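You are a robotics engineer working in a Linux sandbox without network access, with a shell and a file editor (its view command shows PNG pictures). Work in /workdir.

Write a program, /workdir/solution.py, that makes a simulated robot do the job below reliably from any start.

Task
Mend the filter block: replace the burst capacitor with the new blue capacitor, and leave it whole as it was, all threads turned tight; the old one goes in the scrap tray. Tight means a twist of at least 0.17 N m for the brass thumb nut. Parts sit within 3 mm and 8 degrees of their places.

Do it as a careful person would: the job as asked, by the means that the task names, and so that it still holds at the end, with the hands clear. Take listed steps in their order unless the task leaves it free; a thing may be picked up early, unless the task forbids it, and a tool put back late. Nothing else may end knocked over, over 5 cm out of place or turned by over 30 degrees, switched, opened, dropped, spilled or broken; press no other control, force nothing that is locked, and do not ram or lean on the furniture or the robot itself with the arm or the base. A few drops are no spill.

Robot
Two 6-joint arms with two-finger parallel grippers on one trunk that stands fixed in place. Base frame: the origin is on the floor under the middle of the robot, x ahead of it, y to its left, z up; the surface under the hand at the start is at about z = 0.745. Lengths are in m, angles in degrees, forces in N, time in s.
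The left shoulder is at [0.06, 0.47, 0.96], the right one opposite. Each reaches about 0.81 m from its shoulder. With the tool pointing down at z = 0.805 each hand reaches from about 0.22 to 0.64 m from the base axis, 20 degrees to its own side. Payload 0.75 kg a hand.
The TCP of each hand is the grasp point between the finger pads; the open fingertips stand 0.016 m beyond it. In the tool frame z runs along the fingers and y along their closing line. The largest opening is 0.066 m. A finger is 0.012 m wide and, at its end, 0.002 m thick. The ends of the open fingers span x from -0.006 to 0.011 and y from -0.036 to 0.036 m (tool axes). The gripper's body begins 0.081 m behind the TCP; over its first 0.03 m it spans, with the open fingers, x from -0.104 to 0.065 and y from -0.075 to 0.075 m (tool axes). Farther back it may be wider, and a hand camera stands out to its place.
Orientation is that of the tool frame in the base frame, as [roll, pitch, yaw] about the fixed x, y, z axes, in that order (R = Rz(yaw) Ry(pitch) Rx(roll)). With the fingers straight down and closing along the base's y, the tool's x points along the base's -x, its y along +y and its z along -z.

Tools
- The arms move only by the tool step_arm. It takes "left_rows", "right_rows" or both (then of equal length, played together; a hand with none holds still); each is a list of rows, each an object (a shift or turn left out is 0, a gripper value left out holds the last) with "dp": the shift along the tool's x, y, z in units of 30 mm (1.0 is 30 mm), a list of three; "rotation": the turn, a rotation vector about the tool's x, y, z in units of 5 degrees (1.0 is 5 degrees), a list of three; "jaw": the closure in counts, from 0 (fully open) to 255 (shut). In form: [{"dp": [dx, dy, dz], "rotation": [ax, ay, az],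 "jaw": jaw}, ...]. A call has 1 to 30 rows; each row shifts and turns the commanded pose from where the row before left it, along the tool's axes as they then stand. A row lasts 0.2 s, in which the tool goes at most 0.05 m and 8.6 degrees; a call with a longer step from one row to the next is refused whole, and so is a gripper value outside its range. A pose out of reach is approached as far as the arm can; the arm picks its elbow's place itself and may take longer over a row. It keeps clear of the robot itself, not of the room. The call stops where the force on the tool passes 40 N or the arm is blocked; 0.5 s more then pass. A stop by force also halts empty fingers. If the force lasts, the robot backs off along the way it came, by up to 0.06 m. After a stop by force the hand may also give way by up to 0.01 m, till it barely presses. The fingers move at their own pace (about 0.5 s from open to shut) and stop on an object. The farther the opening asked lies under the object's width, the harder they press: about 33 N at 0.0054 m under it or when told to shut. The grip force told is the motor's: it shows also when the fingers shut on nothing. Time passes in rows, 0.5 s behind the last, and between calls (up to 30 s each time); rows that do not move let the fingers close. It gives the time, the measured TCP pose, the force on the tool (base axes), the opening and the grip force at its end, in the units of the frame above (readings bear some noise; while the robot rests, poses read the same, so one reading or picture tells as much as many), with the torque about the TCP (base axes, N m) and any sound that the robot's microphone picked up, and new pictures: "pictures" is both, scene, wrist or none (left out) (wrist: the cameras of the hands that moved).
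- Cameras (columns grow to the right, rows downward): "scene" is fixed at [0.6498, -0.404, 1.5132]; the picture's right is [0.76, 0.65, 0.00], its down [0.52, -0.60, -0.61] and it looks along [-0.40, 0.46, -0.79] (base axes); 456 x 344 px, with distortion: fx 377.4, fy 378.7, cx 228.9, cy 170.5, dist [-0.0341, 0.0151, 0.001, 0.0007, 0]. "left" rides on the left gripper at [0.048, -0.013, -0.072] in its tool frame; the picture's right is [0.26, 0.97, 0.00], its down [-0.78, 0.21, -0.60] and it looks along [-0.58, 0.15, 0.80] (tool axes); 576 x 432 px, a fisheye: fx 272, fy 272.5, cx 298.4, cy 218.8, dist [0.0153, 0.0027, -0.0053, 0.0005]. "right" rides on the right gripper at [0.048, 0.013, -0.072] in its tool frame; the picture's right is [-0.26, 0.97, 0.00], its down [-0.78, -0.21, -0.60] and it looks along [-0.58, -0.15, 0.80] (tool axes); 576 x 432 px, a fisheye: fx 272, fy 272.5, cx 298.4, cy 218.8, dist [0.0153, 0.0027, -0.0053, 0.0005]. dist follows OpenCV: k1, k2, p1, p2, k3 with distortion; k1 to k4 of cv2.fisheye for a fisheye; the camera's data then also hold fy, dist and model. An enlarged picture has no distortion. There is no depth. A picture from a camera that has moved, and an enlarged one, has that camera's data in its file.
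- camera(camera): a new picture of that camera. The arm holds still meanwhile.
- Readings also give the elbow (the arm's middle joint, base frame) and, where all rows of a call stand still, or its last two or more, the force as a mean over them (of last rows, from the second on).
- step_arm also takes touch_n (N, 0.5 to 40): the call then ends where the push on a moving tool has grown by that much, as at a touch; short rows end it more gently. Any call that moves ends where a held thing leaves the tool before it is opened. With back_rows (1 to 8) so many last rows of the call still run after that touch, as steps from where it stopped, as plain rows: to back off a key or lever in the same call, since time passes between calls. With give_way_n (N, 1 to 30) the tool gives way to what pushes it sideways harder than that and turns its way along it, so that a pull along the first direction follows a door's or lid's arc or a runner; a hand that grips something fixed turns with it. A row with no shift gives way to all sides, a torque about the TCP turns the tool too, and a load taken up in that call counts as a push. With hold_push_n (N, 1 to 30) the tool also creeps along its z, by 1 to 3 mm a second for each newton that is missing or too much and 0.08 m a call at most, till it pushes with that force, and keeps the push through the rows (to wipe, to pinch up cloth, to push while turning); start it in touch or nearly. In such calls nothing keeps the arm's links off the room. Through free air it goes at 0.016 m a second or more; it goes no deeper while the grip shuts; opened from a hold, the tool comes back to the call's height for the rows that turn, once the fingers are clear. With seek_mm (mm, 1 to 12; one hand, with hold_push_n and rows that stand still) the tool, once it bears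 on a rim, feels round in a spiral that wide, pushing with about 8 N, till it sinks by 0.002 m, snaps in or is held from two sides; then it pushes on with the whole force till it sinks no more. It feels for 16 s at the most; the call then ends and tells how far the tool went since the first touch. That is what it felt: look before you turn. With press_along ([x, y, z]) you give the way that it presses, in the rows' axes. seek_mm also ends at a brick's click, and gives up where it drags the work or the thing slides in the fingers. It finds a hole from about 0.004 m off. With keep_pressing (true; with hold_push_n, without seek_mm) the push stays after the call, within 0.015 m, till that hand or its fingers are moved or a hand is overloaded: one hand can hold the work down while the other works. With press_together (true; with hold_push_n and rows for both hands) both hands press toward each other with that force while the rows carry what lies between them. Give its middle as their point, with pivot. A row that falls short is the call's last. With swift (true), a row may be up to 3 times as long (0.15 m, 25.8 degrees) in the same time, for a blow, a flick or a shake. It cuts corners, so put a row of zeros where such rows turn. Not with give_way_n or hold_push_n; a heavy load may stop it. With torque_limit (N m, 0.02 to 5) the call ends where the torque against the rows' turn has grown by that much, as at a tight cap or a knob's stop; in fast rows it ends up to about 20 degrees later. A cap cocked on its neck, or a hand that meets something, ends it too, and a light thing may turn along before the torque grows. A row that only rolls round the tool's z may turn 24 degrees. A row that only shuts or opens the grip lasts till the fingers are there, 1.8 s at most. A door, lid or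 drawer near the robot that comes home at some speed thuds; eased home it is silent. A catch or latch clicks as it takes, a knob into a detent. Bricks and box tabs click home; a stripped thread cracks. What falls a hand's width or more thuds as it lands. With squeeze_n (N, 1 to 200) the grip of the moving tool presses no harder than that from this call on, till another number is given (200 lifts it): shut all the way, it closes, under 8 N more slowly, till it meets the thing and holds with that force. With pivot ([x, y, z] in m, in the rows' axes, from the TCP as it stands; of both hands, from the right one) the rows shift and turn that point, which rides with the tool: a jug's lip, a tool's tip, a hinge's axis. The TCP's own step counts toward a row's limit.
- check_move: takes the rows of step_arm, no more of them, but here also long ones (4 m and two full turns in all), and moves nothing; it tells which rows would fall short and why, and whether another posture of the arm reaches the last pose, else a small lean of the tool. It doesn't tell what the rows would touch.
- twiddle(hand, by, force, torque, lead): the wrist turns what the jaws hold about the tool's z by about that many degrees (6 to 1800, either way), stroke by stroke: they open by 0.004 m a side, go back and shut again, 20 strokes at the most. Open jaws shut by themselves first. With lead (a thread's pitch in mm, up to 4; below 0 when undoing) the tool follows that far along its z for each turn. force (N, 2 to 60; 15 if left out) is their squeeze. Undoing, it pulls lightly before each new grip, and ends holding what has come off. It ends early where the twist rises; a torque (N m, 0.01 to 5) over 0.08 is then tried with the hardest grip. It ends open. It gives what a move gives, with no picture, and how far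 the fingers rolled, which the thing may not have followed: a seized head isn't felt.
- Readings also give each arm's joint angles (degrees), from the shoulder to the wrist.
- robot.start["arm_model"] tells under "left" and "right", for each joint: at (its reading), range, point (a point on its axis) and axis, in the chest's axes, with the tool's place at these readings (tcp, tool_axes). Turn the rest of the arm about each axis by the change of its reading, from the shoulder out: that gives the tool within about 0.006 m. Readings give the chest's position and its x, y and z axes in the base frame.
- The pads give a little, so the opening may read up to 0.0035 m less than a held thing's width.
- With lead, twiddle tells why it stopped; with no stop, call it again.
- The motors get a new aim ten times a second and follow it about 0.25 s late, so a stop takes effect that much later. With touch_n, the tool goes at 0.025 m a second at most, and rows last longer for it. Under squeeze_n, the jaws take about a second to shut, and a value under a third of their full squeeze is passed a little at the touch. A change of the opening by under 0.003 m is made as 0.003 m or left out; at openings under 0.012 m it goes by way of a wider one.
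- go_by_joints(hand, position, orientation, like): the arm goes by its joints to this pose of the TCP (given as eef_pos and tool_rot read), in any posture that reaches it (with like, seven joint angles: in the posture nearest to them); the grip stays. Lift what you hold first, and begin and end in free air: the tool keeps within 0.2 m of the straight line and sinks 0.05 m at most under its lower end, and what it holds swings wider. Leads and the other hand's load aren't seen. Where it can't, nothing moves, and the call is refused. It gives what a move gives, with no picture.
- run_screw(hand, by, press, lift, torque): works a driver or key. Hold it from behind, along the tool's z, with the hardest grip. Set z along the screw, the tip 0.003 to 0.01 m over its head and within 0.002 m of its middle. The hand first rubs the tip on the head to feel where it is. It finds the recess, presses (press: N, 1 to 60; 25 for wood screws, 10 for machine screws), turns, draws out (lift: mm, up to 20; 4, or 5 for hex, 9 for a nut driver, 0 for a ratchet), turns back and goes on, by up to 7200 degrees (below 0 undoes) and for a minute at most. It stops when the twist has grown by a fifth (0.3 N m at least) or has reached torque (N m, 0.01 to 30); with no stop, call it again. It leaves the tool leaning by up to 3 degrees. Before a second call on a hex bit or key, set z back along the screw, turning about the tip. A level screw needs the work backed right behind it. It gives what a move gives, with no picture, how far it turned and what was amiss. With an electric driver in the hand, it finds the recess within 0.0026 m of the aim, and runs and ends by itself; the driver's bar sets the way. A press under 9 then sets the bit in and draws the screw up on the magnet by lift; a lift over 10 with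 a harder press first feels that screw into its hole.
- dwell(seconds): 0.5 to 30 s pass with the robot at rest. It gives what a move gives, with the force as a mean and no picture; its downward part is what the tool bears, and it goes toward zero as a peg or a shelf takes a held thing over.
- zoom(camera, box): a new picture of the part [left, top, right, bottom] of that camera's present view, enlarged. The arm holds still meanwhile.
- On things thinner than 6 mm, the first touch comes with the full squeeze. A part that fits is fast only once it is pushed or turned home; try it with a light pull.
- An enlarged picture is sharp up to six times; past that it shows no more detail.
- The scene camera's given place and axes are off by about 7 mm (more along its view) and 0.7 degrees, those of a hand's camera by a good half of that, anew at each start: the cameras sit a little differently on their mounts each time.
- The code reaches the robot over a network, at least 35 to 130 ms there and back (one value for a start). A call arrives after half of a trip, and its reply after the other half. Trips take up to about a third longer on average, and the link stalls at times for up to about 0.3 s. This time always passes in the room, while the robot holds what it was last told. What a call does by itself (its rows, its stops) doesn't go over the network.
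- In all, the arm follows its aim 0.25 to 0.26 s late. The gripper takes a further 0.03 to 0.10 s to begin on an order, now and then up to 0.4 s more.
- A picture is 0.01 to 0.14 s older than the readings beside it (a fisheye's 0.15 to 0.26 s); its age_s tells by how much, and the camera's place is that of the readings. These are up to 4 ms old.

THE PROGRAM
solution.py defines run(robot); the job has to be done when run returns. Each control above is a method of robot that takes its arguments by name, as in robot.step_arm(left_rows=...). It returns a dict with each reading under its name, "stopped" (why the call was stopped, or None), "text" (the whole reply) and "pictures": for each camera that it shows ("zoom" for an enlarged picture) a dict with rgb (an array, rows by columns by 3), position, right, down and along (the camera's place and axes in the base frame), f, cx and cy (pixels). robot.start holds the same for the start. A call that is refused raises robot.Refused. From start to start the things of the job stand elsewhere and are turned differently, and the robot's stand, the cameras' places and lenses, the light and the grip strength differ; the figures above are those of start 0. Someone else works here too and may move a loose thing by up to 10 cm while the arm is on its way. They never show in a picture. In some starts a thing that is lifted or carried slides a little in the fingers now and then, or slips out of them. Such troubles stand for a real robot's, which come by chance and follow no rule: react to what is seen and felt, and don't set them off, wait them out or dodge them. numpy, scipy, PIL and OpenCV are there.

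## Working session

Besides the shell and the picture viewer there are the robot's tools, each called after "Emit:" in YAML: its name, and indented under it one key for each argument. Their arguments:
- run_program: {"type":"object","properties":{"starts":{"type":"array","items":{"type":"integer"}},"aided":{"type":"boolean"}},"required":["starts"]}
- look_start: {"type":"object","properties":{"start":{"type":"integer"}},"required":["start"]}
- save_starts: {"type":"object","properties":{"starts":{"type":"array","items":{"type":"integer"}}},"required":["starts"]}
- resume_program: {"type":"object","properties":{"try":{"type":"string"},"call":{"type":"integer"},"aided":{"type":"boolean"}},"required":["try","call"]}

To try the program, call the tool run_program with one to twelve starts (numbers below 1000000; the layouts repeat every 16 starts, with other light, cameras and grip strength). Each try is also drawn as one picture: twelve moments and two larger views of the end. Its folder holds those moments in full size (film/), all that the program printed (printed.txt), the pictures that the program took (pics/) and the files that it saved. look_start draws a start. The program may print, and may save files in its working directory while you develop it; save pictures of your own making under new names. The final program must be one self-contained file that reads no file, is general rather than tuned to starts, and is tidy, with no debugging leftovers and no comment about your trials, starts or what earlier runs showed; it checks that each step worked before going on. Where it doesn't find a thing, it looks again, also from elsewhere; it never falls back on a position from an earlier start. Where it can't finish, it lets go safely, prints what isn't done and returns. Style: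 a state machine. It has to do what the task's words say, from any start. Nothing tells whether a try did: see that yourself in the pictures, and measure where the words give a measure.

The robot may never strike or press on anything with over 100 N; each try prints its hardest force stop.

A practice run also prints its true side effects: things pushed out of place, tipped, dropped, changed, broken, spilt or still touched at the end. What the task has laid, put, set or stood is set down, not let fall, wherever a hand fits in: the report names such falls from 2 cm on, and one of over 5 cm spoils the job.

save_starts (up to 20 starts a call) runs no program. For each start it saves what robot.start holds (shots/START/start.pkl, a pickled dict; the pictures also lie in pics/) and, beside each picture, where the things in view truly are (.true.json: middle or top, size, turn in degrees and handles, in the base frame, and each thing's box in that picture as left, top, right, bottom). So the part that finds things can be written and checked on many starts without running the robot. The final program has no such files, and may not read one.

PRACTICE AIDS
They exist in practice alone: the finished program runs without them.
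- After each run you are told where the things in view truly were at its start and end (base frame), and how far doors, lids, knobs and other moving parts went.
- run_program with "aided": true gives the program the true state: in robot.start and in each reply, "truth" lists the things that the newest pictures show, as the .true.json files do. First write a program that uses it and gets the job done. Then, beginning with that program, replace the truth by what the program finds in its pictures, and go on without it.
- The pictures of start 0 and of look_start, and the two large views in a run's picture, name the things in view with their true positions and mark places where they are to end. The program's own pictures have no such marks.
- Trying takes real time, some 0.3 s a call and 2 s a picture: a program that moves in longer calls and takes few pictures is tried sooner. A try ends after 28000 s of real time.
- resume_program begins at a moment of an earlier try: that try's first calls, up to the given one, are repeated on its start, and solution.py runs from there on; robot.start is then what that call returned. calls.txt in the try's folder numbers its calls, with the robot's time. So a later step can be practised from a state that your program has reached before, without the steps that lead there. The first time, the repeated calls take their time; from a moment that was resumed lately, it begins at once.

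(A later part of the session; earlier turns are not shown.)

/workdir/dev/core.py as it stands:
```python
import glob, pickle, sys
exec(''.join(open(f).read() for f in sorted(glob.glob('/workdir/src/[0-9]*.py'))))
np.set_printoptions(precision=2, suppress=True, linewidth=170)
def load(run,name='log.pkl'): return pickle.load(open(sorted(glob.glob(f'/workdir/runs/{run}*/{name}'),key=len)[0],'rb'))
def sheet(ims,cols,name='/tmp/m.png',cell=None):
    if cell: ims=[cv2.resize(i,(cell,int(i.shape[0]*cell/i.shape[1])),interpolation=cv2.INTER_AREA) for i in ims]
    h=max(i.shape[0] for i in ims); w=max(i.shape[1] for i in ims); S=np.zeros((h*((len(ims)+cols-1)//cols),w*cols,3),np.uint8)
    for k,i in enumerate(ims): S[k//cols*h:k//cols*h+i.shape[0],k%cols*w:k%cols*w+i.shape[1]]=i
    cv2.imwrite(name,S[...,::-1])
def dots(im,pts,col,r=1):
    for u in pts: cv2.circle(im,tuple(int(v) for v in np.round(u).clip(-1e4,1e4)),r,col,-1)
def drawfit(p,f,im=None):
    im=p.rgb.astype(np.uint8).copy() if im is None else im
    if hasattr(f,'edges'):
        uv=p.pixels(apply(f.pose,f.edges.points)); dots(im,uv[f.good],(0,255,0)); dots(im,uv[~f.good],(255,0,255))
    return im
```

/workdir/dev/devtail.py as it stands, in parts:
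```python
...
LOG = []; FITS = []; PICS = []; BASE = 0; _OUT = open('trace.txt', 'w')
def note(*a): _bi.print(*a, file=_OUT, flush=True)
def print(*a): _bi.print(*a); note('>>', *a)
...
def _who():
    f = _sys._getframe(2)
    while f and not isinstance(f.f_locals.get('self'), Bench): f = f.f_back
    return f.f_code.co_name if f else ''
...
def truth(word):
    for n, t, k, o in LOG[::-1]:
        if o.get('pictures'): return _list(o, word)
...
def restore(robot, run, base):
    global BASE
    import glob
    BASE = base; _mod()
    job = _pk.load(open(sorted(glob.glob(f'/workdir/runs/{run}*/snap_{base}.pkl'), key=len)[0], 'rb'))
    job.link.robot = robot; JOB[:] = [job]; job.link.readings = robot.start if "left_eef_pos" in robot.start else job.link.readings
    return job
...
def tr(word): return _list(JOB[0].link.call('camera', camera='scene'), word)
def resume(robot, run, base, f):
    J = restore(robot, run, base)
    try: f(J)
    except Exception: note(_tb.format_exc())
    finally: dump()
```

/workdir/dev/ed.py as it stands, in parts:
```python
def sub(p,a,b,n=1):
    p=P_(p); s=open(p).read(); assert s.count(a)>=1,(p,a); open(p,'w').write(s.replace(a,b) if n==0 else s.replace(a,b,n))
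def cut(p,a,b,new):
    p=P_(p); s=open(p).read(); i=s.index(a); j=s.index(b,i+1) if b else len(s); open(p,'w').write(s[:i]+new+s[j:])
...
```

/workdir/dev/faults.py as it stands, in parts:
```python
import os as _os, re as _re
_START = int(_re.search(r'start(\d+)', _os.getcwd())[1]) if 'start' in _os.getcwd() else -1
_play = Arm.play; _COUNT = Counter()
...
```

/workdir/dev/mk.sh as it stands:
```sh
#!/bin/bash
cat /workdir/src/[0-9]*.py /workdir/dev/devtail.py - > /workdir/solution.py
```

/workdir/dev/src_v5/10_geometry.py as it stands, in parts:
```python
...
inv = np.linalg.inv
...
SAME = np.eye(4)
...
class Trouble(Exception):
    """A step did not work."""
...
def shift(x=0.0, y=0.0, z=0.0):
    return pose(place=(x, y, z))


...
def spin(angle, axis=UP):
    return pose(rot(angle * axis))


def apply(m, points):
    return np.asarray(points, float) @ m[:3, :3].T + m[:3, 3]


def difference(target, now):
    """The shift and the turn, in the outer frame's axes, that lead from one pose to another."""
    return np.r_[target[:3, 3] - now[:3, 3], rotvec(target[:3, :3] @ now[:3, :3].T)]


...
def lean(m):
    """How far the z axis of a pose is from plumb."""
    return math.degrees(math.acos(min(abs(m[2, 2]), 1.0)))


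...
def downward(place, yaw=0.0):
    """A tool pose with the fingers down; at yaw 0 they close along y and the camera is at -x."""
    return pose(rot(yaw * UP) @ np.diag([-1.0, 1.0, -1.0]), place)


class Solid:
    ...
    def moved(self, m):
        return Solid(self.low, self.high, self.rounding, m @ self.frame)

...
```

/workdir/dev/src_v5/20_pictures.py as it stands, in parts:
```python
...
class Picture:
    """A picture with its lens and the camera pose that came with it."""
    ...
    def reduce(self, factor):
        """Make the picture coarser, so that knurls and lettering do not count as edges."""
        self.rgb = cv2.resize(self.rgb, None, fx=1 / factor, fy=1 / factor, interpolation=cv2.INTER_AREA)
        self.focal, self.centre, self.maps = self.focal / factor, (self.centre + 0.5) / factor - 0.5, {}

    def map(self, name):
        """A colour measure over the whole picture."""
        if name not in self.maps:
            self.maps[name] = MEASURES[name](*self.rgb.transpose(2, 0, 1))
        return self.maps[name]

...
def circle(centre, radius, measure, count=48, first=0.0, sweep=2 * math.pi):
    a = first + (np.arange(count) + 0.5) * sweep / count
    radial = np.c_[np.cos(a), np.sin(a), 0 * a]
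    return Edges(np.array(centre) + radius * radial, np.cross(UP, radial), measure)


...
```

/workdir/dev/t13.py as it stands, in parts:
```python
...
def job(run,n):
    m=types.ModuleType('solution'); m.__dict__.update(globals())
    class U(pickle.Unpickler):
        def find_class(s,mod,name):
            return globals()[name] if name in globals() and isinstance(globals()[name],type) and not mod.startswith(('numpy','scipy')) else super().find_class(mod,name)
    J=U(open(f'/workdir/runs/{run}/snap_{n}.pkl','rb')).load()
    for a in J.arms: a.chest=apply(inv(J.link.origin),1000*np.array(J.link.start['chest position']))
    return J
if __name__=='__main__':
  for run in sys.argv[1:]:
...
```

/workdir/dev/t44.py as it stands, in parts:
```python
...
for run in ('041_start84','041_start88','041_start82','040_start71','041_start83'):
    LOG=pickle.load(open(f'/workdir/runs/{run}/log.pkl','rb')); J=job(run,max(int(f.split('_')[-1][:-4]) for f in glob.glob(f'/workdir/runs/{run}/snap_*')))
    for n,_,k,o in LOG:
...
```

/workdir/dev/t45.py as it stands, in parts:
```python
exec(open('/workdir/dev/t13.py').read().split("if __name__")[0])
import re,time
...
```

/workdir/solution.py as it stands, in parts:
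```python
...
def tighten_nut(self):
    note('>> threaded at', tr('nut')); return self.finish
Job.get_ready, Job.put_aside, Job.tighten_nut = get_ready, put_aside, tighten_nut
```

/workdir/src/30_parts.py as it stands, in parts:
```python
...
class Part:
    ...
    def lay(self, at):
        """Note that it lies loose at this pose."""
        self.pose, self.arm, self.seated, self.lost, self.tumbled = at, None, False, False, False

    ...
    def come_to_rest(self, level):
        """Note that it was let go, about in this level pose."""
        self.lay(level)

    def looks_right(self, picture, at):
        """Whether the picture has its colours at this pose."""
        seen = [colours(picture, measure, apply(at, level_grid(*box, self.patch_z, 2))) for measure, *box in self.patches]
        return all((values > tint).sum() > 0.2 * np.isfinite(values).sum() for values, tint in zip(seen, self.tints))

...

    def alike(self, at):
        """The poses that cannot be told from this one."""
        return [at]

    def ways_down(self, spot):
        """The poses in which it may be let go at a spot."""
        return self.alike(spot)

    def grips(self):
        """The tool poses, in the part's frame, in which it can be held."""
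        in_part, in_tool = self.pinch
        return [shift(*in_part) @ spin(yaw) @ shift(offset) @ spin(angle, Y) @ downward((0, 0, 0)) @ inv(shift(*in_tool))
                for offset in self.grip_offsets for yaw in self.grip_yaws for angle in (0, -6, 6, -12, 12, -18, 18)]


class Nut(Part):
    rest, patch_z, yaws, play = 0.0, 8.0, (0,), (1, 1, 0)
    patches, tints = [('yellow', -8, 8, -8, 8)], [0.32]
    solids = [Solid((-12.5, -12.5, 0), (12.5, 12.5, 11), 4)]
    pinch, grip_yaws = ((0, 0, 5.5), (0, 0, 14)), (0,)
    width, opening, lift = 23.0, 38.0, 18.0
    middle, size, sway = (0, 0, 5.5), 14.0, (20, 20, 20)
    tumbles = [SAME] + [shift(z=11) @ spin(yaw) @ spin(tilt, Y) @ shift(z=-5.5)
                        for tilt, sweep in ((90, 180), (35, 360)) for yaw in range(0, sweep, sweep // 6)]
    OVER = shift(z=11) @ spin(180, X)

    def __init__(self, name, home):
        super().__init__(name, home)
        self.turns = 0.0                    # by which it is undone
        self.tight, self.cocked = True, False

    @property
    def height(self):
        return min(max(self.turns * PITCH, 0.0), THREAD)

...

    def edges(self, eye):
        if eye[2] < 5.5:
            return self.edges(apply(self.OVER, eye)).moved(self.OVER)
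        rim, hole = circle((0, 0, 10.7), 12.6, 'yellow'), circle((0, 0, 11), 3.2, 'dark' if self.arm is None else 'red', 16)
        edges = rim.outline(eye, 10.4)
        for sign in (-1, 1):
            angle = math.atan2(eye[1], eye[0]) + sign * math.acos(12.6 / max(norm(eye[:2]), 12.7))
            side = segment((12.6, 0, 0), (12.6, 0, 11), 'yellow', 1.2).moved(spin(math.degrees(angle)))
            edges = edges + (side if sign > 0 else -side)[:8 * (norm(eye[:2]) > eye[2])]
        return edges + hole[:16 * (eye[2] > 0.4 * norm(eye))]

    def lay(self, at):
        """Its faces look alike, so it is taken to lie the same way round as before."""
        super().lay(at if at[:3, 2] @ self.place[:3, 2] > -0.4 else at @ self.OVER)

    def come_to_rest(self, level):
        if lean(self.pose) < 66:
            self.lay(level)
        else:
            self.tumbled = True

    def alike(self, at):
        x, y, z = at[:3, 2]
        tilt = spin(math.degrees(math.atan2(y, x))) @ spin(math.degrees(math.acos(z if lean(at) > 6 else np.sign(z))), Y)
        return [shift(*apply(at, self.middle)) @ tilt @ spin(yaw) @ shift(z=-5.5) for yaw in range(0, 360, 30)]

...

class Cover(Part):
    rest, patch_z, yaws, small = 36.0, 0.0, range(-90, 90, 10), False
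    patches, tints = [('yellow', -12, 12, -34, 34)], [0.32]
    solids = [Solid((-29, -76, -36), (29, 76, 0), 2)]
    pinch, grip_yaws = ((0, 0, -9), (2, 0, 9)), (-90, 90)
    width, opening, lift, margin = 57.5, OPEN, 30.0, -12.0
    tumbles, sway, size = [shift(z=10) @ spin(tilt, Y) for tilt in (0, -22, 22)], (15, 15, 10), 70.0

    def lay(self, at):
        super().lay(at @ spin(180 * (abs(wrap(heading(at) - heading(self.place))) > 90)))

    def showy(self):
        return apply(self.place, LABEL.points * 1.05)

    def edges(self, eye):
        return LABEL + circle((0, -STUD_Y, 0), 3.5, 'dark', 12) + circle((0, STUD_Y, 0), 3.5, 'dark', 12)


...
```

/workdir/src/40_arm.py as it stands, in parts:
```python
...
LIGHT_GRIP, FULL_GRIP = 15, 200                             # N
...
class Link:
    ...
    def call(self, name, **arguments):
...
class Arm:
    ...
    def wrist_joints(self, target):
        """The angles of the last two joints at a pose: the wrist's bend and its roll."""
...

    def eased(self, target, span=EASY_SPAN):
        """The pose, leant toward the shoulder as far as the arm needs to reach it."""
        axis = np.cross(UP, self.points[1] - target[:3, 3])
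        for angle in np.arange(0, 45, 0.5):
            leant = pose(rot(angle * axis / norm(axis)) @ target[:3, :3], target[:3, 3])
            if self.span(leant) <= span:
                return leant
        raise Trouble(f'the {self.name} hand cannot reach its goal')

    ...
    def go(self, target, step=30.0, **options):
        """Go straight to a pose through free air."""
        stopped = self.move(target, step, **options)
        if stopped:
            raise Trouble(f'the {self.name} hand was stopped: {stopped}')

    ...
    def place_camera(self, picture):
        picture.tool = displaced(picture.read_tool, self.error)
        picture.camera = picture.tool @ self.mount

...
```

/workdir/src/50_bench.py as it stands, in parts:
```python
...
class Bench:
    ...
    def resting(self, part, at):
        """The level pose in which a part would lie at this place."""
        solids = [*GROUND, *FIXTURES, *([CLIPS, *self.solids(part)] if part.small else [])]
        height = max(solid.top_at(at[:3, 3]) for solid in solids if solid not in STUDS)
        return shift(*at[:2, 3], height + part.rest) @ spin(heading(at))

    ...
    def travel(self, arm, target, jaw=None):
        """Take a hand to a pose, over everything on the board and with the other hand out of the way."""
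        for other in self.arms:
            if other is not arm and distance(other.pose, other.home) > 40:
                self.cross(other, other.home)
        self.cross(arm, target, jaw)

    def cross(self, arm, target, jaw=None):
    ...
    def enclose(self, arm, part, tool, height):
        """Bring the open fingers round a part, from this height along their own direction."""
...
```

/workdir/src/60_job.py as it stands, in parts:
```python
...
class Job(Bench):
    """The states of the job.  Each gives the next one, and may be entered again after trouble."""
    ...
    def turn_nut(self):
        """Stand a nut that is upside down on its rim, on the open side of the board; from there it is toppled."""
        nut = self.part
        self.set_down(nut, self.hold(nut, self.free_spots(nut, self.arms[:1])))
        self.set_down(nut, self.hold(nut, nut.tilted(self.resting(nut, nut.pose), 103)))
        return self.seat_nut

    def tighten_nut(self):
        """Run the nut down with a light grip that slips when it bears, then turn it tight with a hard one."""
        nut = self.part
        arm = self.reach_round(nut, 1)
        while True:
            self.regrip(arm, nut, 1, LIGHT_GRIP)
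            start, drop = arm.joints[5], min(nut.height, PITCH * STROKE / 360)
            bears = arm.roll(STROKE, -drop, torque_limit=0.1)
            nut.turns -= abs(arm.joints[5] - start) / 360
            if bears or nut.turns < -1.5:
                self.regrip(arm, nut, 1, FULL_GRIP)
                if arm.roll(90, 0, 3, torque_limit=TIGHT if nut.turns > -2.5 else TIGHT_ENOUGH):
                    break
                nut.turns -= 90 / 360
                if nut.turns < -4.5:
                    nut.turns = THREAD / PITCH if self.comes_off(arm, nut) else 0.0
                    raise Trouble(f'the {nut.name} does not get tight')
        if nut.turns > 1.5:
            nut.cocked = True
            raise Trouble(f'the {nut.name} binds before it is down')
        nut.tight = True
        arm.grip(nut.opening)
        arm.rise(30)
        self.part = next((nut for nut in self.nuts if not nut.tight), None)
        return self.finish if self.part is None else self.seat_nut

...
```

```bash
cd /workdir; cp -r src dev/src_v6; diff dev/src_v5/30_parts.py src/30_parts.py; diff dev/src_v5/50_bench.py src/50_bench.py; diff dev/src_v5/60_job.py src/60_job.py; cat dev/ed.py
```

```text
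9c9,11
< FINGER_POINTS = np.vstack([*FINGER_POINTS, *(FINGER_POINTS + np.roll(FINGER_POINTS, 1, axis=1)) / 2])
---
> FINGER_POINTS = np.vstack([*FINGER_POINTS, *(FINGER_POINTS + np.roll(FINGER_POINTS, 1, axis=1)) / 2,
>                            *itertools.product((-6,), (0, 1.5), (TIP, 10, 4))])      # the last are the pad's
> BODY = Solid((-104, -75, -140), (65, 75, -81))
25c27
<             *(Solid((x - 2.5, -52, DECK_Z), (x + 2.5, 52, -14)) for x in (-17.5, 17.5)),                # clips
---
>             *(Solid((x - 3, -52, DECK_Z), (x + 3, 52, -14)) for x in (-17, 17)),                        # clips
34,38d35
< def hand_points(gap):
<     finger = FINGER_POINTS + [0, gap / 2, 0]
<     return np.vstack([finger, finger * [1, -1, 1], BODY_POINTS])
< 
< 
93a91
>     elbow_room = 36.0                       # and how far from other things, if that can be done
114a113,116
>     def come_to_rest(self, level):
>         """Note that it was let go, about in this level pose."""
>         self.lay(level)
> 
158a161,168
>     @property
>     def upside_down(self):
>         return self.place[2, 2] < -0.7
> 
>     @property
>     def elbow_room(self):
>         return 36.0 if self.place[2, 2] > 0.7 else 90.0
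> 
169a180,189
>     def lay(self, at):
>         """Its faces look alike, so it is taken to lie the same way round as before."""
>         super().lay(at if at[:3, 2] @ self.place[:3, 2] > -0.4 else at @ self.OVER)
> 
>     def come_to_rest(self, level):
>         if lean(self.pose) < 66:
>             self.lay(level)
>         else:
>             self.tumbled = True
> 
171,172c191,192
<         x, y, _ = at[:3, 2] * math.copysign(1, at[2, 2])
<         tilt = spin(math.degrees(math.atan2(y, x))) @ spin(lean(at), Y) if lean(at) > 6 else SAME
---
>         x, y, z = at[:3, 2]
>         tilt = spin(math.degrees(math.atan2(y, x))) @ spin(math.degrees(math.acos(z if lean(at) > 6 else np.sign(z))), Y)
174a195,199
>     def tilted(self, spot, tilt):
>         """The poses in which it touches down at a spot, tilted so far from upright."""
>         return [spot @ shift(z=13 if tilt % 180 else 5.5) @ spin(yaw) @ spin(angle, Y) @ shift(z=-5.5)
>                 for angle in {-tilt, tilt} for yaw in range(0, 360, 30)]
> 
177,178c202
<         level = self.alike(spot)
<         return level + [at @ shift(z=13) @ spin(tilt, Y) @ shift(z=-5.5) for at in level for tilt in (-55, 55)]
---
>         return self.tilted(spot, 180) if self.upside_down else self.tilted(spot, 0) + self.tilted(spot, 55)
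181,182c205,206
<         return super().grips() + [shift(z=5.5) @ spin(angle, Y) @ downward((0, 0, 0)) @ shift(-3, 0, -10)
<                                   for angle in (-90, -70, 70, 90)]
---
>         odd = [(angle, (3, 0, 10)) for angle in (-90, -70, 70, 90)] + [(angle, (-2, 0, 14.5)) for angle in (-142, 142, 180)]
>         return super().grips() + [shift(z=5.5) @ spin(angle, Y) @ downward((0, 0, 0)) @ inv(shift(*pinch)) for angle, pinch in odd]
170,171c170
<         span, roll = max(arm.span(tool), arm.span(shift(z=part.lift) @ tool)), abs(arm.roll_joint(tool))
<         if span > MAX_SPAN or roll > MAX_ROLL or tool[2, 2] > -math.cos(math.radians(MAX_LEAN)):
---
>         if tool[2, 2] > -math.cos(math.radians(MAX_LEAN)) or norm((apply(tool, arm.wrist) - arm.chest)[:2]) < TRUNK:
173,175c172,179
<         points = apply(tool, hand_points(part.opening))
<         room = min(CLUTTER.clearance(apply(tool, BODY_POINTS)).min(),
<                    *(solid.clearance(points).min() for solid in (*GROUND, *solids)))
---
>         span, (bend, roll) = max(arm.span(tool), arm.span(shift(z=part.lift) @ tool)), np.abs(arm.wrist_joints(tool))
>         if span > MAX_SPAN or roll > MAX_ROLL or not 25 < bend < 115:
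>             return math.inf
>         finger = FINGER_POINTS + [0, part.opening / 2, 0]
>         points = apply(tool, np.vstack([finger, finger * [1, -1, 1], BODY_POINTS]))
>         fingers, body = np.split(np.min([solid.clearance(points) for solid in (*GROUND, *solids)], axis=0), [2 * len(finger)])
>         room = min(fingers.min(), body.min() - 8, CLUTTER.clearance(points[2 * len(finger):]).min() - 8,
>                    BODY.moved(tool).clearance([(0, y, STUD_TOP) for y in (-STUD_Y, STUD_Y)]).min() - 8)
219c223
<             total = costs + (np.maximum(35 - room, 0) / 9) ** 2 + (np.maximum(12 - margin, 0) / 7) ** 2 + abs(yaw) / 90
---
>             total = costs + np.maximum(4 - 4 * room / part.elbow_room, 0) ** 2 + (np.maximum(12 - margin, 0) / 7) ** 2 + abs(yaw) / 90
322c326
<         for _ in range(3):
---
>         for _ in range(5):
327,328c331
<             spots = self.free_spots(part, self.arms)
<             if part.arm is None and not self.pick(part, spots):
---
>             if not any(self.lay_down(part, arms) for arms in (self.arms, self.arms[:1], self.arms[1:])):
330d332
<             self.set_down(part, self.best_goal(part.arm, part, part.held, spots)[1])
335a338,347
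>     def lay_down(self, part, arms):
>         """Lay a part on a free place that these arms can reach; False if that cannot be done."""
>         spots = self.free_spots(part, arms)
>         if part.arm is None and not self.pick(part, spots):
>             return False
>         goal = self.best_goal(part.arm, part, part.held, spots)[1]
>         if goal is not None:
>             self.set_down(part, goal)
>         return goal is not None
> 
343,344d354
<         if goal is None:
<             raise Trouble(f'there is no place for the {part.name}')
354c364
<             if stopped and arm.pose[2, 3] - tool[2, 3] < 7:
---
>             if stopped and arm.pose[2, 3] - tool[2, 3] < 7 + lean(tool) / 6:
356c366
<                 return part.lay(self.resting(part, part.pose))
---
>                 return part.come_to_rest(self.resting(part, part.pose))
5c5
< TRIES = 6                           # for each state and part
---
> TRIES = 8                           # for each state and part
191a192,194
>                 high = new.place[2, 3] - goal[2, 3]
>                 if high > 5:
>                     new.arm.settle(shift(z=high) @ goal @ inv(new.held), 1.2, tries=3)
218a222,224
>         if nut.place[2, 3] < THREAD - 1.5:      # the right way up, it stops at the start of its thread
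>             nut.held = nut.held @ nut.OVER
>             raise Trouble(f'the {nut.name} is upside down')
223a230,236
>     def turn_nut(self):
>         """Stand a nut that is upside down on its rim, on the open side of the board; from there it is toppled."""
>         nut = self.part
>         self.set_down(nut, self.hold(nut, self.free_spots(nut, self.arms[:1])))
>         self.set_down(nut, self.hold(nut, nut.tilted(self.resting(nut, nut.pose), 103)))
>         return self.seat_nut
> 
267a281,286
>         if part in self.nuts and part.lost:
>             self.find(part)
>         if part in self.nuts and part.upside_down:
>             return self.turn_nut
>         if self.interrupted in (self.seat_new, self.seat_cover, self.seat_nut) and part.arm is not None:
>             self.lay_down(part, [part.arm])     # a fresh grip may serve better
269,273c288,289
<             if part.lost:
<                 self.find(part)
<                 if distance(part.pose, part.home) < 4:
<                     part.seat(part.home)
<             if part.seated:
---
>             if part.arm is None and distance(part.pose, part.home) < 4:
>                 part.seat(part.home)
287c303
<                     self.set_down(part, self.best_goal(part.arm, part, part.held, self.free_spots(part, [part.arm]))[1])
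---
>                     self.lay_down(part, [part.arm])
def sub(p,a,b,n=1):
    p=P_(p); s=open(p).read(); assert s.count(a)>=1,(p,a); open(p,'w').write(s.replace(a,b) if n==0 else s.replace(a,b,n))
def cut(p,a,b,new):
    p=P_(p); s=open(p).read(); i=s.index(a); j=s.index(b,i+1) if b else len(s); open(p,'w').write(s[:i]+new+s[j:])
def P_(p):
    import glob
    return glob.glob(f'/workdir/src/{p}*')[0] if '/' not in p else p
```

```bash
cd /workdir; python3 - <<'E'
exec(open('/workdir/dev/ed.py').read())
sub('30',"    elbow_room = 36.0                       # and how far from other things, if that can be done\n","")
cut('30',"    def come_to_rest(self, level):\n        \"\"\"Note","    def looks_right","")
cut('30',"    @property\n    def upside_down","    def edges(self, eye):\n        if eye[2] < 5.5","")
sub('30',"self.tight, self.cocked = True, False\n","self.tight, self.cocked, self.upside_down = True, False, False\n")
cut('30',"    def lay(self, at):\n        \"\"\"Its faces","class Cover",'''    def alike(self, at):
        x, y, _ = at[:3, 2] * math.copysign(1, at[2, 2])
        tilt = spin(math.degrees(math.atan2(y, x))) @ spin(lean(at), Y) if lean(at) > 6 else SAME
        return [shift(*apply(at, self.middle)) @ tilt @ spin(yaw) @ shift(z=-5.5) for yaw in range(0, 360, 30)]

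    def ways_down(self, spot):
        """One that was picked up on its rim is let go so tilted that it topples over."""
        level = self.alike(spot)
        return level + [at @ shift(z=13) @ spin(tilt, Y) @ shift(z=-5.5) for at in level for tilt in (-55, 55)]

    def grips(self):
        return super().grips() + [shift(z=5.5) @ spin(angle, Y) @ downward((0, 0, 0)) @ shift(-3, 0, -10)
                                  for angle in (-90, -70, 70, 90)]


''')
sub('50',"np.maximum(4 - 4 * room / part.elbow_room, 0) ** 2","(np.maximum(36 - room, 0) / 9) ** 2")
sub('50',"return part.come_to_rest(self.resting(part, part.pose))","return part.lay(self.resting(part, part.pose))")
sub('60',"            nut.held = nut.held @ nut.OVER\n","            nut.upside_down = True\n")
cut('60',"    def turn_nut(self):","    def tighten_nut",'''    def turn_nut(self):
        """Turn a nut over by passing it to the other hand, which faces the first."""
        nut, giver = self.part, self.part.arm
        taker = next(arm for arm in self.arms if arm is not giver)
        meeting = inv(self.link.origin) @ shift(*MEETING) @ spin(-90 * giver.side, X)
        self.travel(giver, giver.least_wound([meeting @ spin(yaw) @ inv(nut.held) for yaw in range(0, 360, 90)]))
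        grip = inv(nut.place) @ taker.least_wound([nut.place @ nut.OVER @ spin(yaw) @ nut.grips()[0] for yaw in (-90, 90)])
        seen = nut.place
        try:
            self.cross(taker, seen @ grip @ shift(z=-90), nut.opening)
            for doubt, back in ((15, 45), (5, 24), (3, 22)):
                picture = taker.picture(apply(seen, circle(nut.middle, nut.size + 3 * doubt, None).points))
                fit = search(picture, nut.edges, seen, (doubt, doubt, doubt, 2, 2, 0), 2.5 * doubt, pivot=nut.middle)
                if fit.share < 0.5:
                    raise Trouble(f'the {nut.name} cannot be made out in the other hand')
                seen = fit.pose
                taker.go(seen @ grip @ shift(z=-back), 10, rest=2)
            self.enclose(taker, nut, seen @ grip, 20)
            if abs(taker.grip(0, FULL_GRIP) - nut.width) > 3:
                raise Trouble(f'the fingers did not close on the {nut.name}')
            nut.arm, nut.held, nut.upside_down = taker, inv(nut.grips()[0]), False
        finally:
            empty = taker if nut.arm is giver else giver
            empty.grip(nut.opening)
            empty.go(empty.pose @ shift(z=-70), 10)
        return self.seat_nut

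''')
sub('60',"TRIES = 8 ","MEETING = (340, 0, 1000)            # where the hands meet, from the floor under the robot\nTRIES = 8 ")
sub('60',"        if part in self.nuts and part.upside_down:\n            return self.turn_nut\n","        if part in self.nuts and part.upside_down and part.arm is not None:\n            return self.turn_nut\n")
sub('40',"    def eased(self",'''    def least_wound(self, targets):
        return min(targets, key=lambda target: abs(self.wrist_joints(target)[1]))

    def eased(self''')
E
cat > dev/fliptest.py <<'E'
import os as _os, re as _re
_START = int(_re.search(r'start(\d+)', _os.getcwd())[1]) if 'start' in _os.getcwd() else 0
_gr, _pa = Job.get_ready, Job.put_aside
def get_ready(self):
    s = _gr(self); self.part = self.nuts[_START not in (16, 19)]; return s
def put_aside(self):
    nut = self.part; nut.upside_down = True; self.new.seated = True
    return self.turn_nut
def tighten_nut(self):
    note('>> threaded at', tr('nut')); return self.finish
Job.get_ready, Job.put_aside, Job.tighten_nut = get_ready, put_aside, tighten_nut
_s0 = search
def search(picture, model, guess, *a, **k):
    f = _s0(picture, model, guess, *a, **k)
    if _who() == 'turn_nut': note(f'    see #{BASE + len(LOG)} share {f.share:.2f} moved {difference(f.pose, guess)} at {apply(f.pose, Nut.middle)}', truth('nut'))
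    return f
E
cat > /tmp/r.py <<'E'
def run(robot):
    def f(J):
        for a in J.arms: a.chest=apply(inv(J.link.origin),1000*np.array(J.link.start['chest position']))
        J.part.upside_down=True
        J.turn_nut()
        for a in J.arms: note(a.name, a.joints)
        J.link.call('camera',camera='scene')
        J.cross(J.part.arm, J.part.arm.home)
    resume(robot,'043_start27',48,f)
E
cat dev/fliptest.py /tmp/r.py | dev/mk.sh; ls runs | tail -3
```

```text
043_start27
043_start28
043_start31
```

Emit:
resume_program:
  try: "043_start27"
  call: 48
  aided: true

```text
start 27: the program ran to its end; ended at 116 s after 5 calls; force stops 0; side effects: ht nut1 is still touched; picture: runs/044_start27/film.png
truly, at the start (base frame, m): grey filter cover middle [0.375, 0.08, 0.8], turned -90.0 degrees; blue capacitor middle [0.294, 0.128, 0.768], turned 177.0 degrees; brass thumb nut middle [0.375, 0.144, 0.823], turned -90.0 degrees; brass thumb nut middle [0.375, 0.016, 0.823], turned -90.0 degrees; scrap tray top [0.398, -0.145, 0.761], turned -90.0 degrees; scrap tray middle [0.398, -0.145, 0.769], turned -90.0 degrees; filter block middle [0.403, 0.08, 0.793], turned -90.0 degrees; filter board middle [0.388, 0.08, 0.761], turned -90.0 degrees; speaker plug middle [0.528, -0.12, 0.752], turned -177.0 degrees; spare preamp valve middle [0.585, 0.295, 0.798], turned -90.0 degrees; dummy load middle [0.608, -0.04, 0.781], turned -90.0 degrees; speaker lead middle [0.574, -0.265, 0.748]; spare rectifier valve middle [0.58, 0.41, 0.815], turned -90.0 degrees; valve rack middle [0.565, 0.35, 0.756], turned -90.0 degrees; test button middle [0.717, 0.255, 0.822], slid to -0.0 (shut 0.0, open 0.002); amplifier cord middle [0.661, -0.278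, 0.768]
truly, at the end (base frame, m): grey filter cover middle [0.375, 0.079, 0.8], turned -90.0 degrees; blue capacitor middle [0.294, 0.128, 0.768], turned 177.0 degrees; brass thumb nut middle [0.375, 0.143, 0.823], turned -90.0 degrees; brass thumb nut middle [0.329, -0.005, 1.012], turned 9.0 degrees; scrap tray top [0.398, -0.145, 0.761], turned -90.0 degrees; scrap tray middle [0.398, -0.145, 0.769], turned -90.0 degrees; filter block middle [0.403, 0.079, 0.793], turned -90.0 degrees; filter board middle [0.388, 0.08, 0.761], turned -90.0 degrees; speaker plug middle [0.528, -0.12, 0.752], turned -177.0 degrees; dummy load middle [0.608, -0.04, 0.781], turned -90.0 degrees; speaker lead middle [0.574, -0.265, 0.748]; amplifier plug middle [0.705, 0.072, 0.793], turned -90.0 degrees; spare preamp valve middle [0.585, 0.295, 0.798], turned -90.0 degrees
truly, parts that move: test button slides from 0 (shut) to 2 (open) mm: -0 at the start, -0 to -0 on the way, -0 at the end; bench outlet switch turns from -12 (shut) to 12 (open) degrees: -12 at the start, -12 to -12 on the way, -12 at the end; valve type knob turns from -50 (shut) to 100 (open) degrees: -0 at the start, -0 to -0 on the way, -0 at the end
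```

```bash
cd /workdir; cut -c1-260 runs/044_start27/trace.txt; ls runs/044_start27/pics | tail
```

```text
== turn_nut at call 48
  #49 t=110 l play/cross n=18  p=[-44.4 -66.  186.3] tilt=[  0.3 -57.3] j=31 sp=374 F=[0.0, 0.0, 0.4] tw=0.04 gap=22.1  
  #50 t=113 r play/cross n=15  p=[ -43.5 -182.6  180. ] tilt=[-0.9 57.3] j=-56 sp=319 F=[-2.0, -1.8, 1.1] tw=-0.06 gap=38.0  
    see #51 share 0.39 moved [-2.2   4.23  3.22  0.18  0.   -0.07] at [-46.56 -75.74 189.65] <brass t [0, 64, 5] -90.0 0> <brass t [-46, -84, 194] 9.0 93>
  #52 t=114 r grip/turn_nut n=1  p=[ -43.4 -182.4  180. ] tilt=[-0.9 57.3] j=-56 sp=319 F=[-2.6, -1.9, 0.9] tw=-0.01 gap=38.0  
  #53 t=116 r play/turn_nut n=7  p=[ -41.8 -251.9  187.2] tilt=[-0.5 57.3] j=-56 sp=289 F=[2.2, 1.2, -1.8] tw=0.04 gap=38.0  
Traceback (most recent call last):
  File "solution.py", line 1829, in resume
    try: f(J)
         ~^^^
  File "solution.py", line 1852, in f
    J.turn_nut()
    ~~~~~~~~~~^^
  File "solution.py", line 1814, in g
    def g(self): snap(name); return f(self)
                                    ~^^^^^^
  File "solution.py", line 1623, in turn_nut
    raise Trouble(f'the {nut.name} cannot be made out in the other hand')
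<run_path>.Trouble: the right nut cannot be made out in the other hand

069_zoom.json
069_zoom.png
```

```bash
cd /workdir; cat dev/show.py; python3 dev/show.py 044_start27 48 1 700 51
```

```text
import sys
exec(open('/workdir/dev/core.py').read())
d=sorted(glob.glob(f'/workdir/runs/{sys.argv[1]}*'),key=len)[0] if sys.argv[1]!='-' else sorted(glob.glob('/workdir/runs/*'))[-1]
base=int(sys.argv[2]); cols=int(sys.argv[3]); cell=int(sys.argv[4])
LOG=pickle.load(open(d+'/log.pkl','rb')); F=pickle.load(open(d+'/fits.pkl','rb')); ims=[]
for c in sys.argv[5:]:
    n=int(c.rstrip('n'))-base-1; im=list(LOG[n][3]['pictures'].values())[0]['rgb'].copy()
    if not c.endswith('n'):
        for who in {f[1] for f in F if f[0]==n}:
            f=max([f for f in F if f[0]==n and f[1]==who],key=lambda f:f[4])
            dots(im,f[2][f[3]],(0,255,0)); dots(im,f[2][~f[3]],(255,0,255))
    ims.append(im)
sheet(ims,cols,cell=cell)
```

View /tmp/m.png

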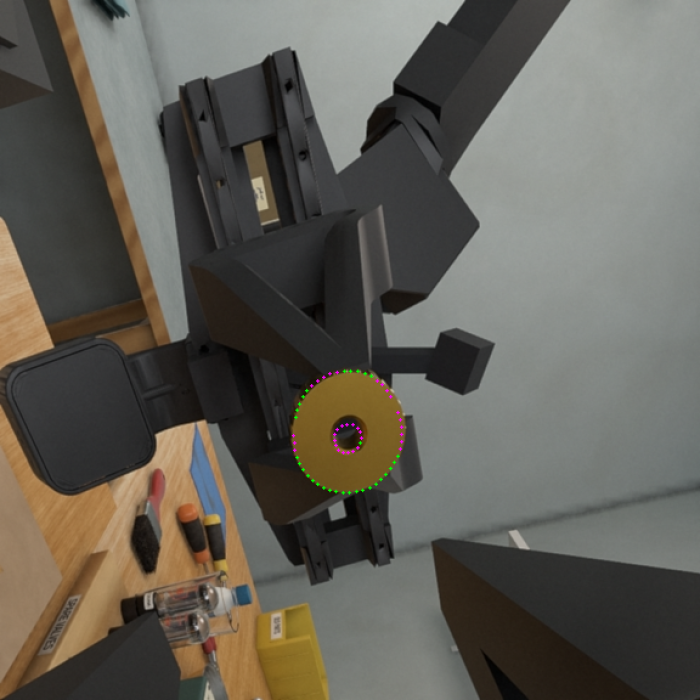

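```bash
cd /workdir; sed -n 1,149p src/20_pictures.py
```

```text
# ---------------------------------------------------------------- pictures and edge fitting

class Picture:
    """A picture with its lens and the camera pose that came with it."""

    def __init__(self, data, origin):
        self.rgb = np.asarray(data['rgb'], np.float32)
        self.focal = np.array([data['f'], data.get('fy', data['f'])])
        self.centre = np.array([data['cx'], data['cy']])
        self.fisheye = data.get('model') == 'fisheye'
        self.dist = data.get('dist')
        self.camera = inv(origin) @ from_axes([data['right'], data['down'], data['along']],
                                              1000 * np.array(data['position']))
        self.arm = self.tool = self.read_tool = self.gap = self.spread = None
        self.maps = {}

    def project(self, points):
        """Pixels of points that are given in the camera's frame."""
        p = np.asarray(points, float)
        if self.fisheye:
            r = np.maximum(np.hypot(p[..., 0], p[..., 1]), 1e-9)
            t = np.arctan2(r, p[..., 2])
            flat = p[..., :2] * (t * np.polyval([*self.dist[::-1], 1], t * t) / r)[..., None]
        else:
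            flat = p[..., :2] / np.maximum(p[..., 2:], 1e-3)
            if self.dist is not None:
                r2 = (flat ** 2).sum(-1, keepdims=True).clip(0, 2)
                flat = flat * (1 + self.dist[0] * r2 + self.dist[1] * r2 ** 2)
        return flat * self.focal + self.centre

    def pixels(self, points):
        return self.project(apply(inv(self.camera), points))

    def reduce(self, factor):
        """Make the picture coarser, so that knurls and lettering do not count as edges."""
        self.rgb = cv2.resize(self.rgb, None, fx=1 / factor, fy=1 / factor, interpolation=cv2.INTER_AREA)
        self.focal, self.centre, self.maps = self.focal / factor, (self.centre + 0.5) / factor - 0.5, {}

    def map(self, name):
        """A colour measure over the whole picture."""
        if name not in self.maps:
            self.maps[name] = MEASURES[name](*self.rgb.transpose(2, 0, 1))
        return self.maps[name]

    def sample(self, name, pixels):
        return map_coordinates(self.map(name), [pixels[..., 1], pixels[..., 0]], order=1, cval=np.nan)

    def paint(self, name, bodies, border):
        """Make a map of where these convex bodies, given by their corners, are in the picture."""
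        mask = np.zeros(self.rgb.shape[:2], np.uint8)
        for corners in bodies:
            if (apply(inv(self.camera), corners)[:, 2] > 0).all():
                cv2.fillConvexPoly(mask, cv2.convexHull(self.pixels(corners).clip(-9999, 9999).astype(np.int32)), 1)
        self.maps[name] = cv2.dilate(mask, np.ones((border, border), np.uint8)).astype(np.float32)

    def under_fingers(self, pixels):
        if self.tool is None:
            return np.zeros(pixels.shape[:-1], bool)
        if 'fingers' not in self.maps:
            fingers = [apply(self.tool, (FINGER_SOLID + [0, self.gap / 2, 0]) * [1, side, 1]) for side in (-1, 1)]
            self.paint('fingers', [np.vstack(pair) for finger in fingers for pair in zip(finger, finger[1:])], 7)
        return self.sample('fingers', pixels) > 0


MEASURES = {
    'warm': lambda r, g, b: (r - b) / (r + b + 30),
    'blue': lambda r, g, b: (b - r) / (r + b + 30),
    'yellow': lambda r, g, b: (np.minimum(r, g) - b) / (np.minimum(r, g) + b + 30),
    'red': lambda r, g, b: (r - np.maximum(g, b)) / (r + np.maximum(g, b) + 30),
    'dark': lambda r, g, b: -0.3 * np.log(np.maximum(np.maximum(r, g), b) + 20),
}


class Edges:
    """Points along edges of a part.  Seen from the camera, the colour measure of each point is
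    higher on the left of its direction than on the right."""

    def __init__(self, points, directions, measures):
        self.points, self.directions = np.asarray(points, float), np.asarray(directions, float)
        self.measures = np.broadcast_to(measures, len(self.points))

    def __add__(self, other):
        return Edges(np.vstack([self.points, other.points]), np.vstack([self.directions, other.directions]),
                     np.concatenate([self.measures, other.measures]))

    def __getitem__(self, keep):
        return Edges(self.points[keep], self.directions[keep], self.measures[keep])

    def __neg__(self):
        return Edges(self.points, -self.directions, self.measures)

    def moved(self, m):
        return Edges(apply(m, self.points), self.directions @ m[:3, :3].T, self.measures)

    def unhidden(self, eye, solids):
        hidden = np.zeros(len(self.points), bool)
        for solid in solids:
            hidden |= solid.hides(self.points, eye)
        return self[~hidden]

    def outline(self, eye, depth=None, slant=0.0):
        """What is seen of an upright body that has this anticlockwise rim: the far side of the rim,
        where the line of sight passes it with at least this slant, and, if its depth is given, the
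        near side of its foot."""
        near = ((eye - self.points) * (np.cross(self.directions, UP) + slant * UP)).sum(1) > 0
        return self[~near] if depth is None else self[~near] + self[near].moved(shift(z=-depth))


def segment(a, b, measure, step=2.0, margin=1.5):
    a, b = np.array(a, float), np.array(b, float)
    length = norm(b - a)
    along = np.linspace(margin, length - margin, max(2, int(length / step)))
    direction = (b - a) / length
    return Edges(a + along[:, None] * direction, np.tile(direction, (len(along), 1)), measure)


def rectangle(x0, x1, y0, y1, z, measure, step=2.0, margin=2.0):
    corners = [(x0, y0, z), (x1, y0, z), (x1, y1, z), (x0, y1, z)]
    sides = [segment(corners[i], corners[(i + 1) % 4], measure, step, margin) for i in range(4)]
    return sides[0] + sides[1] + sides[2] + sides[3]


def circle(centre, radius, measure, count=48, first=0.0, sweep=2 * math.pi):
    a = first + (np.arange(count) + 0.5) * sweep / count
    radial = np.c_[np.cos(a), np.sin(a), 0 * a]
    return Edges(np.array(centre) + radius * radial, np.cross(UP, radial), measure)


def edge_pixels(picture, to_camera, edges):
    """Where the edges fall in the picture, and their unit normals toward the higher measure."""
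    at = picture.project(apply(to_camera, edges.points))
    along = picture.project(apply(to_camera, edges.points + 0.1 * edges.directions)) - at
    along /= norm(along, axis=1)[:, None] + 1e-12
    return at, along[:, ::-1] * [1, -1]


def sample_edges(picture, edges, pixels):
    values = np.empty(pixels.shape[:-1], np.float32)
    for name in set(edges.measures):
        values[edges.measures == name] = picture.sample(name, pixels[edges.measures == name])
    return values


def in_view(picture, to_camera, edges, past_fingers=True):
    local = apply(to_camera, edges.points)
    at = picture.project(local)
    size = np.array(picture.rgb.shape[1::-1])
    seen = (local[:, 2] > 0.42 * norm(local, axis=1)) & (at > 7).all(1) & (at < size - 8).all(1)
    if past_fingers:
```

```bash
cd /workdir; cat dev/core.py | head -30; cat > dev/t46.py <<'E'
exec(open('/workdir/dev/t13.py').read().split("if __name__")[0])
run,base,n=sys.argv[1],int(sys.argv[2]),int(sys.argv[3])
LOG=pickle.load(open(f'/workdir/runs/{run}/log.pkl','rb')); J=job(run,base); J.link.readings=LOG[n-base-1][3] if 'left_eef_pos' in LOG[n-base-1][3] else LOG[n-base-2][3]
nut=J.part; giver=nut.arm; taker=[a for a in J.arms if a is not giver][0]
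data=list(LOG[n-base-1][3]['pictures'].values())[0]
ims=[]
for red in (1,2):
  for name,model in (('full',nut.edges),('face',lambda eye:circle((0,0,.3),12.5,'yellow').moved(SAME) if eye[2]>5 else -circle((0,0,.3),12.5,'yellow')),('faced',lambda eye:circle((0,0,.3),12.5,'dark')),('noh',lambda eye:(lambda e:e[e.measures=='yellow'])(nut.edges(eye)))):
    p=Picture(data,J.link.origin); p.read_tool=p.camera@inv(taker.told_mount); p.arm,p.gap=taker,taker.gap; taker.place_camera(p)
    if red>1: p.reduce(red)
    f=search(p,model,nut.place,(15,15,15,2,2,0),37,pivot=nut.middle)
    print(red,name,round(f.share,2),apply(inv(p.tool)@f.pose,nut.middle).round(1),f.spread.round(1))
y=Picture(data,J.link.origin).map('yellow'); cv2.imwrite('/tmp/m.png',cv2.resize(((y+.2)*255).clip(0,255).astype(np.uint8),(700,700)))
E
python3 dev/t46.py 044_start27 48 51
```

```text
import glob, pickle, sys
exec(''.join(open(f).read() for f in sorted(glob.glob('/workdir/src/[0-9]*.py'))))
np.set_printoptions(precision=2, suppress=True, linewidth=170)
def load(run,name='log.pkl'): return pickle.load(open(sorted(glob.glob(f'/workdir/runs/{run}*/{name}'),key=len)[0],'rb'))
def sheet(ims,cols,name='/tmp/m.png',cell=None):
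    if cell: ims=[cv2.resize(i,(cell,int(i.shape[0]*cell/i.shape[1])),interpolation=cv2.INTER_AREA) for i in ims]
    h=max(i.shape[0] for i in ims); w=max(i.shape[1] for i in ims); S=np.zeros((h*((len(ims)+cols-1)//cols),w*cols,3),np.uint8)
    for k,i in enumerate(ims): S[k//cols*h:k//cols*h+i.shape[0],k%cols*w:k%cols*w+i.shape[1]]=i
    cv2.imwrite(name,S[...,::-1])
def dots(im,pts,col,r=1):
    for u in pts: cv2.circle(im,tuple(int(v) for v in np.round(u).clip(-1e4,1e4)),r,col,-1)
def drawfit(p,f,im=None):
    im=p.rgb.astype(np.uint8).copy() if im is None else im
    if hasattr(f,'edges'):
        uv=p.pixels(apply(f.pose,f.edges.points)); dots(im,uv[f.good],(0,255,0)); dots(im,uv[~f.good],(255,0,255))
    return im
1 full 0.39 [  1.7  12.1 106.7] [0.2 0.5 1.6 2.  1.7 0. ]
1 face 0.96 [ 4.9 12.1 97.1] [0.1 0.3 0.9 1.6 1.6 0. ]
1 faced 0.69 [ 4.9 12.2 96.8] [0.1 0.4 1.  1.7 1.8 0. ]
1 noh 0.47 [  1.7  12.  106.6] [0.2 0.5 1.6 2.  1.7 0. ]
2 full 0.72 [  2.1  12.2 105.2] [0.2 0.6 2.2 2.  1.8 0. ]
2 face 0.96 [ 5.  12.2 97. ] [0.2 0.4 1.4 1.9 1.9 0. ]
2 faced 0.79 [ 5.1 12.2 96.3] [0.2 0.5 1.6 1.9 1.9 0. ]
2 noh 0.84 [  2.   12.1 105.6] [0.2 0.6 2.2 2.  1.8 0. ]
```

View /tmp/m.png

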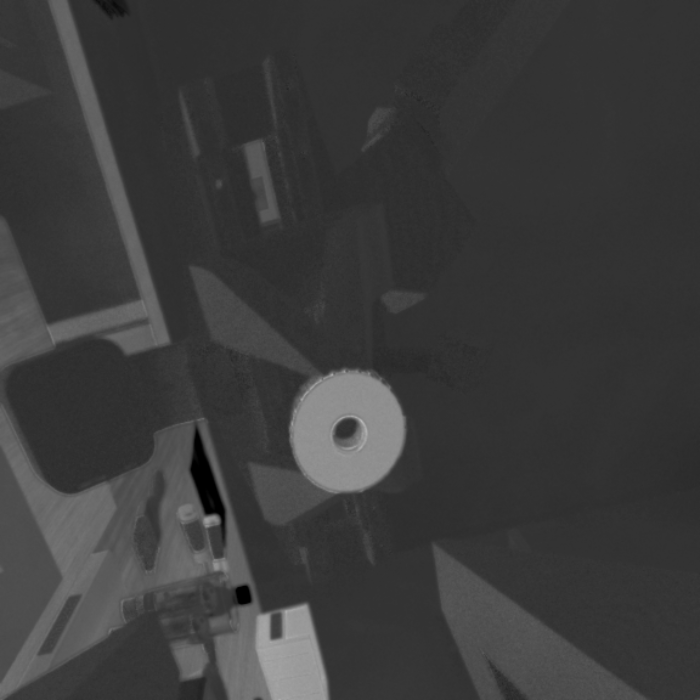

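```bash
cd /workdir; python3 - <<'E'
exec(open('/workdir/dev/ed.py').read())
sub('60',"fit = search(picture, nut.edges, seen,","fit = search(picture, lambda eye: nut.FOOT, seen,")
sub('30',"    OVER = shift(z=11) @ spin(180, X)\n","    OVER = shift(z=11) @ spin(180, X)\n    FOOT = circle((0, 0, 10.7), 12.5, 'yellow').moved(OVER)\n")
E
cat dev/fliptest.py /tmp/r.py | dev/mk.sh
```

```text
(no output)
```

Emit:
resume_program:
  try: "043_start27"
  call: 48
  aided: true

```text
start 27: the program ran to its end; ended at 132 s after 16 calls; force stops 0; side effects: ht nut1 is still touched; picture: runs/045_start27/film.png
truly, at the start (base frame, m): grey filter cover middle [0.375, 0.08, 0.8], turned -90.0 degrees; blue capacitor middle [0.294, 0.128, 0.768], turned 177.0 degrees; brass thumb nut middle [0.375, 0.144, 0.823], turned -90.0 degrees; brass thumb nut middle [0.375, 0.016, 0.823], turned -90.0 degrees; scrap tray top [0.398, -0.145, 0.761], turned -90.0 degrees; scrap tray middle [0.398, -0.145, 0.769], turned -90.0 degrees; filter block middle [0.403, 0.08, 0.793], turned -90.0 degrees; filter board middle [0.388, 0.08, 0.761], turned -90.0 degrees; speaker plug middle [0.528, -0.12, 0.752], turned -177.0 degrees; spare preamp valve middle [0.585, 0.295, 0.798], turned -90.0 degrees; dummy load middle [0.608, -0.04, 0.781], turned -90.0 degrees; speaker lead middle [0.574, -0.265, 0.748]; spare rectifier valve middle [0.58, 0.41, 0.815], turned -90.0 degrees; valve rack middle [0.565, 0.35, 0.756], turned -90.0 degrees; test button middle [0.717, 0.255, 0.822], slid to -0.0 (shut 0.0, open 0.002); amplifier cord middle [0.661, -0.278, 0.768]
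truly, at the end (base frame, m): grey filter cover middle [0.375, 0.079, 0.8], turned -90.0 degrees; blue capacitor middle [0.294, 0.128, 0.768], turned 177.0 degrees; brass thumb nut middle [0.375, 0.143, 0.823], turned -90.0 degrees; brass thumb nut middle [0.284, -0.391, 0.956], turned 67.0 degrees; scrap tray top [0.398, -0.145, 0.761], turned -90.0 degrees; filter block middle [0.403, 0.079, 0.793], turned -90.0 degrees; filter board middle [0.388, 0.08, 0.761], turned -90.0 degrees; scrap tray middle [0.398, -0.145, 0.769], turned -90.0 degrees; dummy load middle [0.608, -0.04, 0.781], turned -90.0 degrees; speaker lead middle [0.574, -0.265, 0.748]; speaker plug middle [0.528, -0.12, 0.752], turned -177.0 degrees; spare preamp valve middle [0.585, 0.295, 0.798], turned -90.0 degrees; valve rack middle [0.565, 0.35, 0.756], turned -90.0 degrees; amplifier cord middle [0.661, -0.278, 0.768]
truly, parts that move: test button slides from 0 (shut) to 2 (open) mm: -0 at the start, -0 to -0 on the way, -0 at the end; rectifier retainer turns from 0 (shut) to 14 (open) degrees: -0 at the start, -0 to -0 on the way, -0 at the end
```

```bash
cd /workdir; cut -c1-260 runs/045_start27/trace.txt
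```

```text
== turn_nut at call 48
  #49 t=110 l play/cross n=18  p=[-44.4 -66.1 186.7] tilt=[  0.1 -57.3] j=31 sp=375 F=[0.0, 0.0, 0.4] tw=0.04 gap=22.1  
  #50 t=113 r play/cross n=15  p=[ -44.3 -183.   179.7] tilt=[-0.6 57.3] j=-57 sp=317 F=[-1.5, -1.6, 1.4] tw=-0.05 gap=38.0  
    see #51 share 0.82 moved [-5.37 -5.7   1.43  0.03  0.    0.21] at [-49.8  -85.77 188.19] <brass t [0, 64, 5] -90.0 0> <brass t [-46, -84, 193] -2.0 89>
  #52 t=115 r play/turn_nut n=6  p=[ -50.1 -145.4  189.1] tilt=[-0.4 57.3] j=-58 sp=335 F=[-2.2, -2.4, 1.6] tw=-0.01 gap=38.0  
    see #53 share 0.91 moved [-0.04 -0.02  0.35 -0.27  0.    0.45] at [-49.89 -85.79 188.52] <brass t [0, 64, 5] -90.0 0> <brass t [-46, -84, 192] -2.0 89>
  #54 t=117 r play/turn_nut n=5  p=[ -48.1 -124.2  188.1] tilt=[-0.6 57.3] j=-57 sp=350 F=[-1.1, -2.4, -0.2] tw=0.07 gap=38.0  
    see #55 share 0.92 moved [ 0.19  0.12  0.19 -0.12 -0.   -0.18] at [-49.68 -85.66 188.69] <brass t [0, 64, 5] -90.0 0> <brass t [-46, -84, 192] -2.0 89>
  #56 t=118 r play/turn_nut n=3  p=[ -48.9 -121.6  190.9] tilt=[-0.5 57.3] j=-57 sp=352 F=[0.9, 0.0, -1.4] tw=0.03 gap=38.0  
  #57 t=119 r play/enclose n=3  p=[ -49.6 -119.6  191.2] tilt=[-0.4 57.3] j=-57 sp=352 F=[1.3, 0.0, -1.0] tw=-0.06 gap=38.0  
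  #58 t=122 r play/enclose n=8 touch=8 p=[-49.6 -99.9 184.7] tilt=[-0.4 57.3] j=-57 sp=365 F=[-1.2, -2.0, 0.9] tw=0.08 gap=38.0  
  #59 t=123 r play/enclose n=3  p=[-49.8 -99.3 188.1] tilt=[-0.6 57.3] j=-57 sp=366 F=[-1.5, -1.8, 0.8] tw=-0.01 gap=38.0  
  #60 t=124 r grip/turn_nut n=1 squee=200 p=[-49.4 -99.1 188.2] tilt=[-0.5 57.3] j=-57 sp=366 F=[-1.8, -3.0, -1.0] tw=0.00 gap=22.1  
  #61 t=125 l grip/turn_nut n=1  p=[-45.1 -65.8 186.1] tilt=[  0.2 -57.3] j=30 sp=373 F=[0.7, 0.8, 0.6] tw=0.02 gap=38.1  
  #62 t=127 l play/turn_nut n=7  p=[-46.1   4.6 189.1] tilt=[  0.3 -57.3] j=30 sp=328 F=[2.4, -2.8, -1.4] tw=0.06 gap=38.1  
left [ 35.8  16.4 125.6 121.8  71.5  30. ]
right [ 43.9  19.6 116.9 126.1  61.  -57.2]
  #64 t=132 r play/cross n=24  p=[ -87.  -472.5  152.7] tilt=[0.8 1.6] j=19 sp=310 F=[1.9, 0.0, -0.2] tw=0.04 gap=22.1  
```

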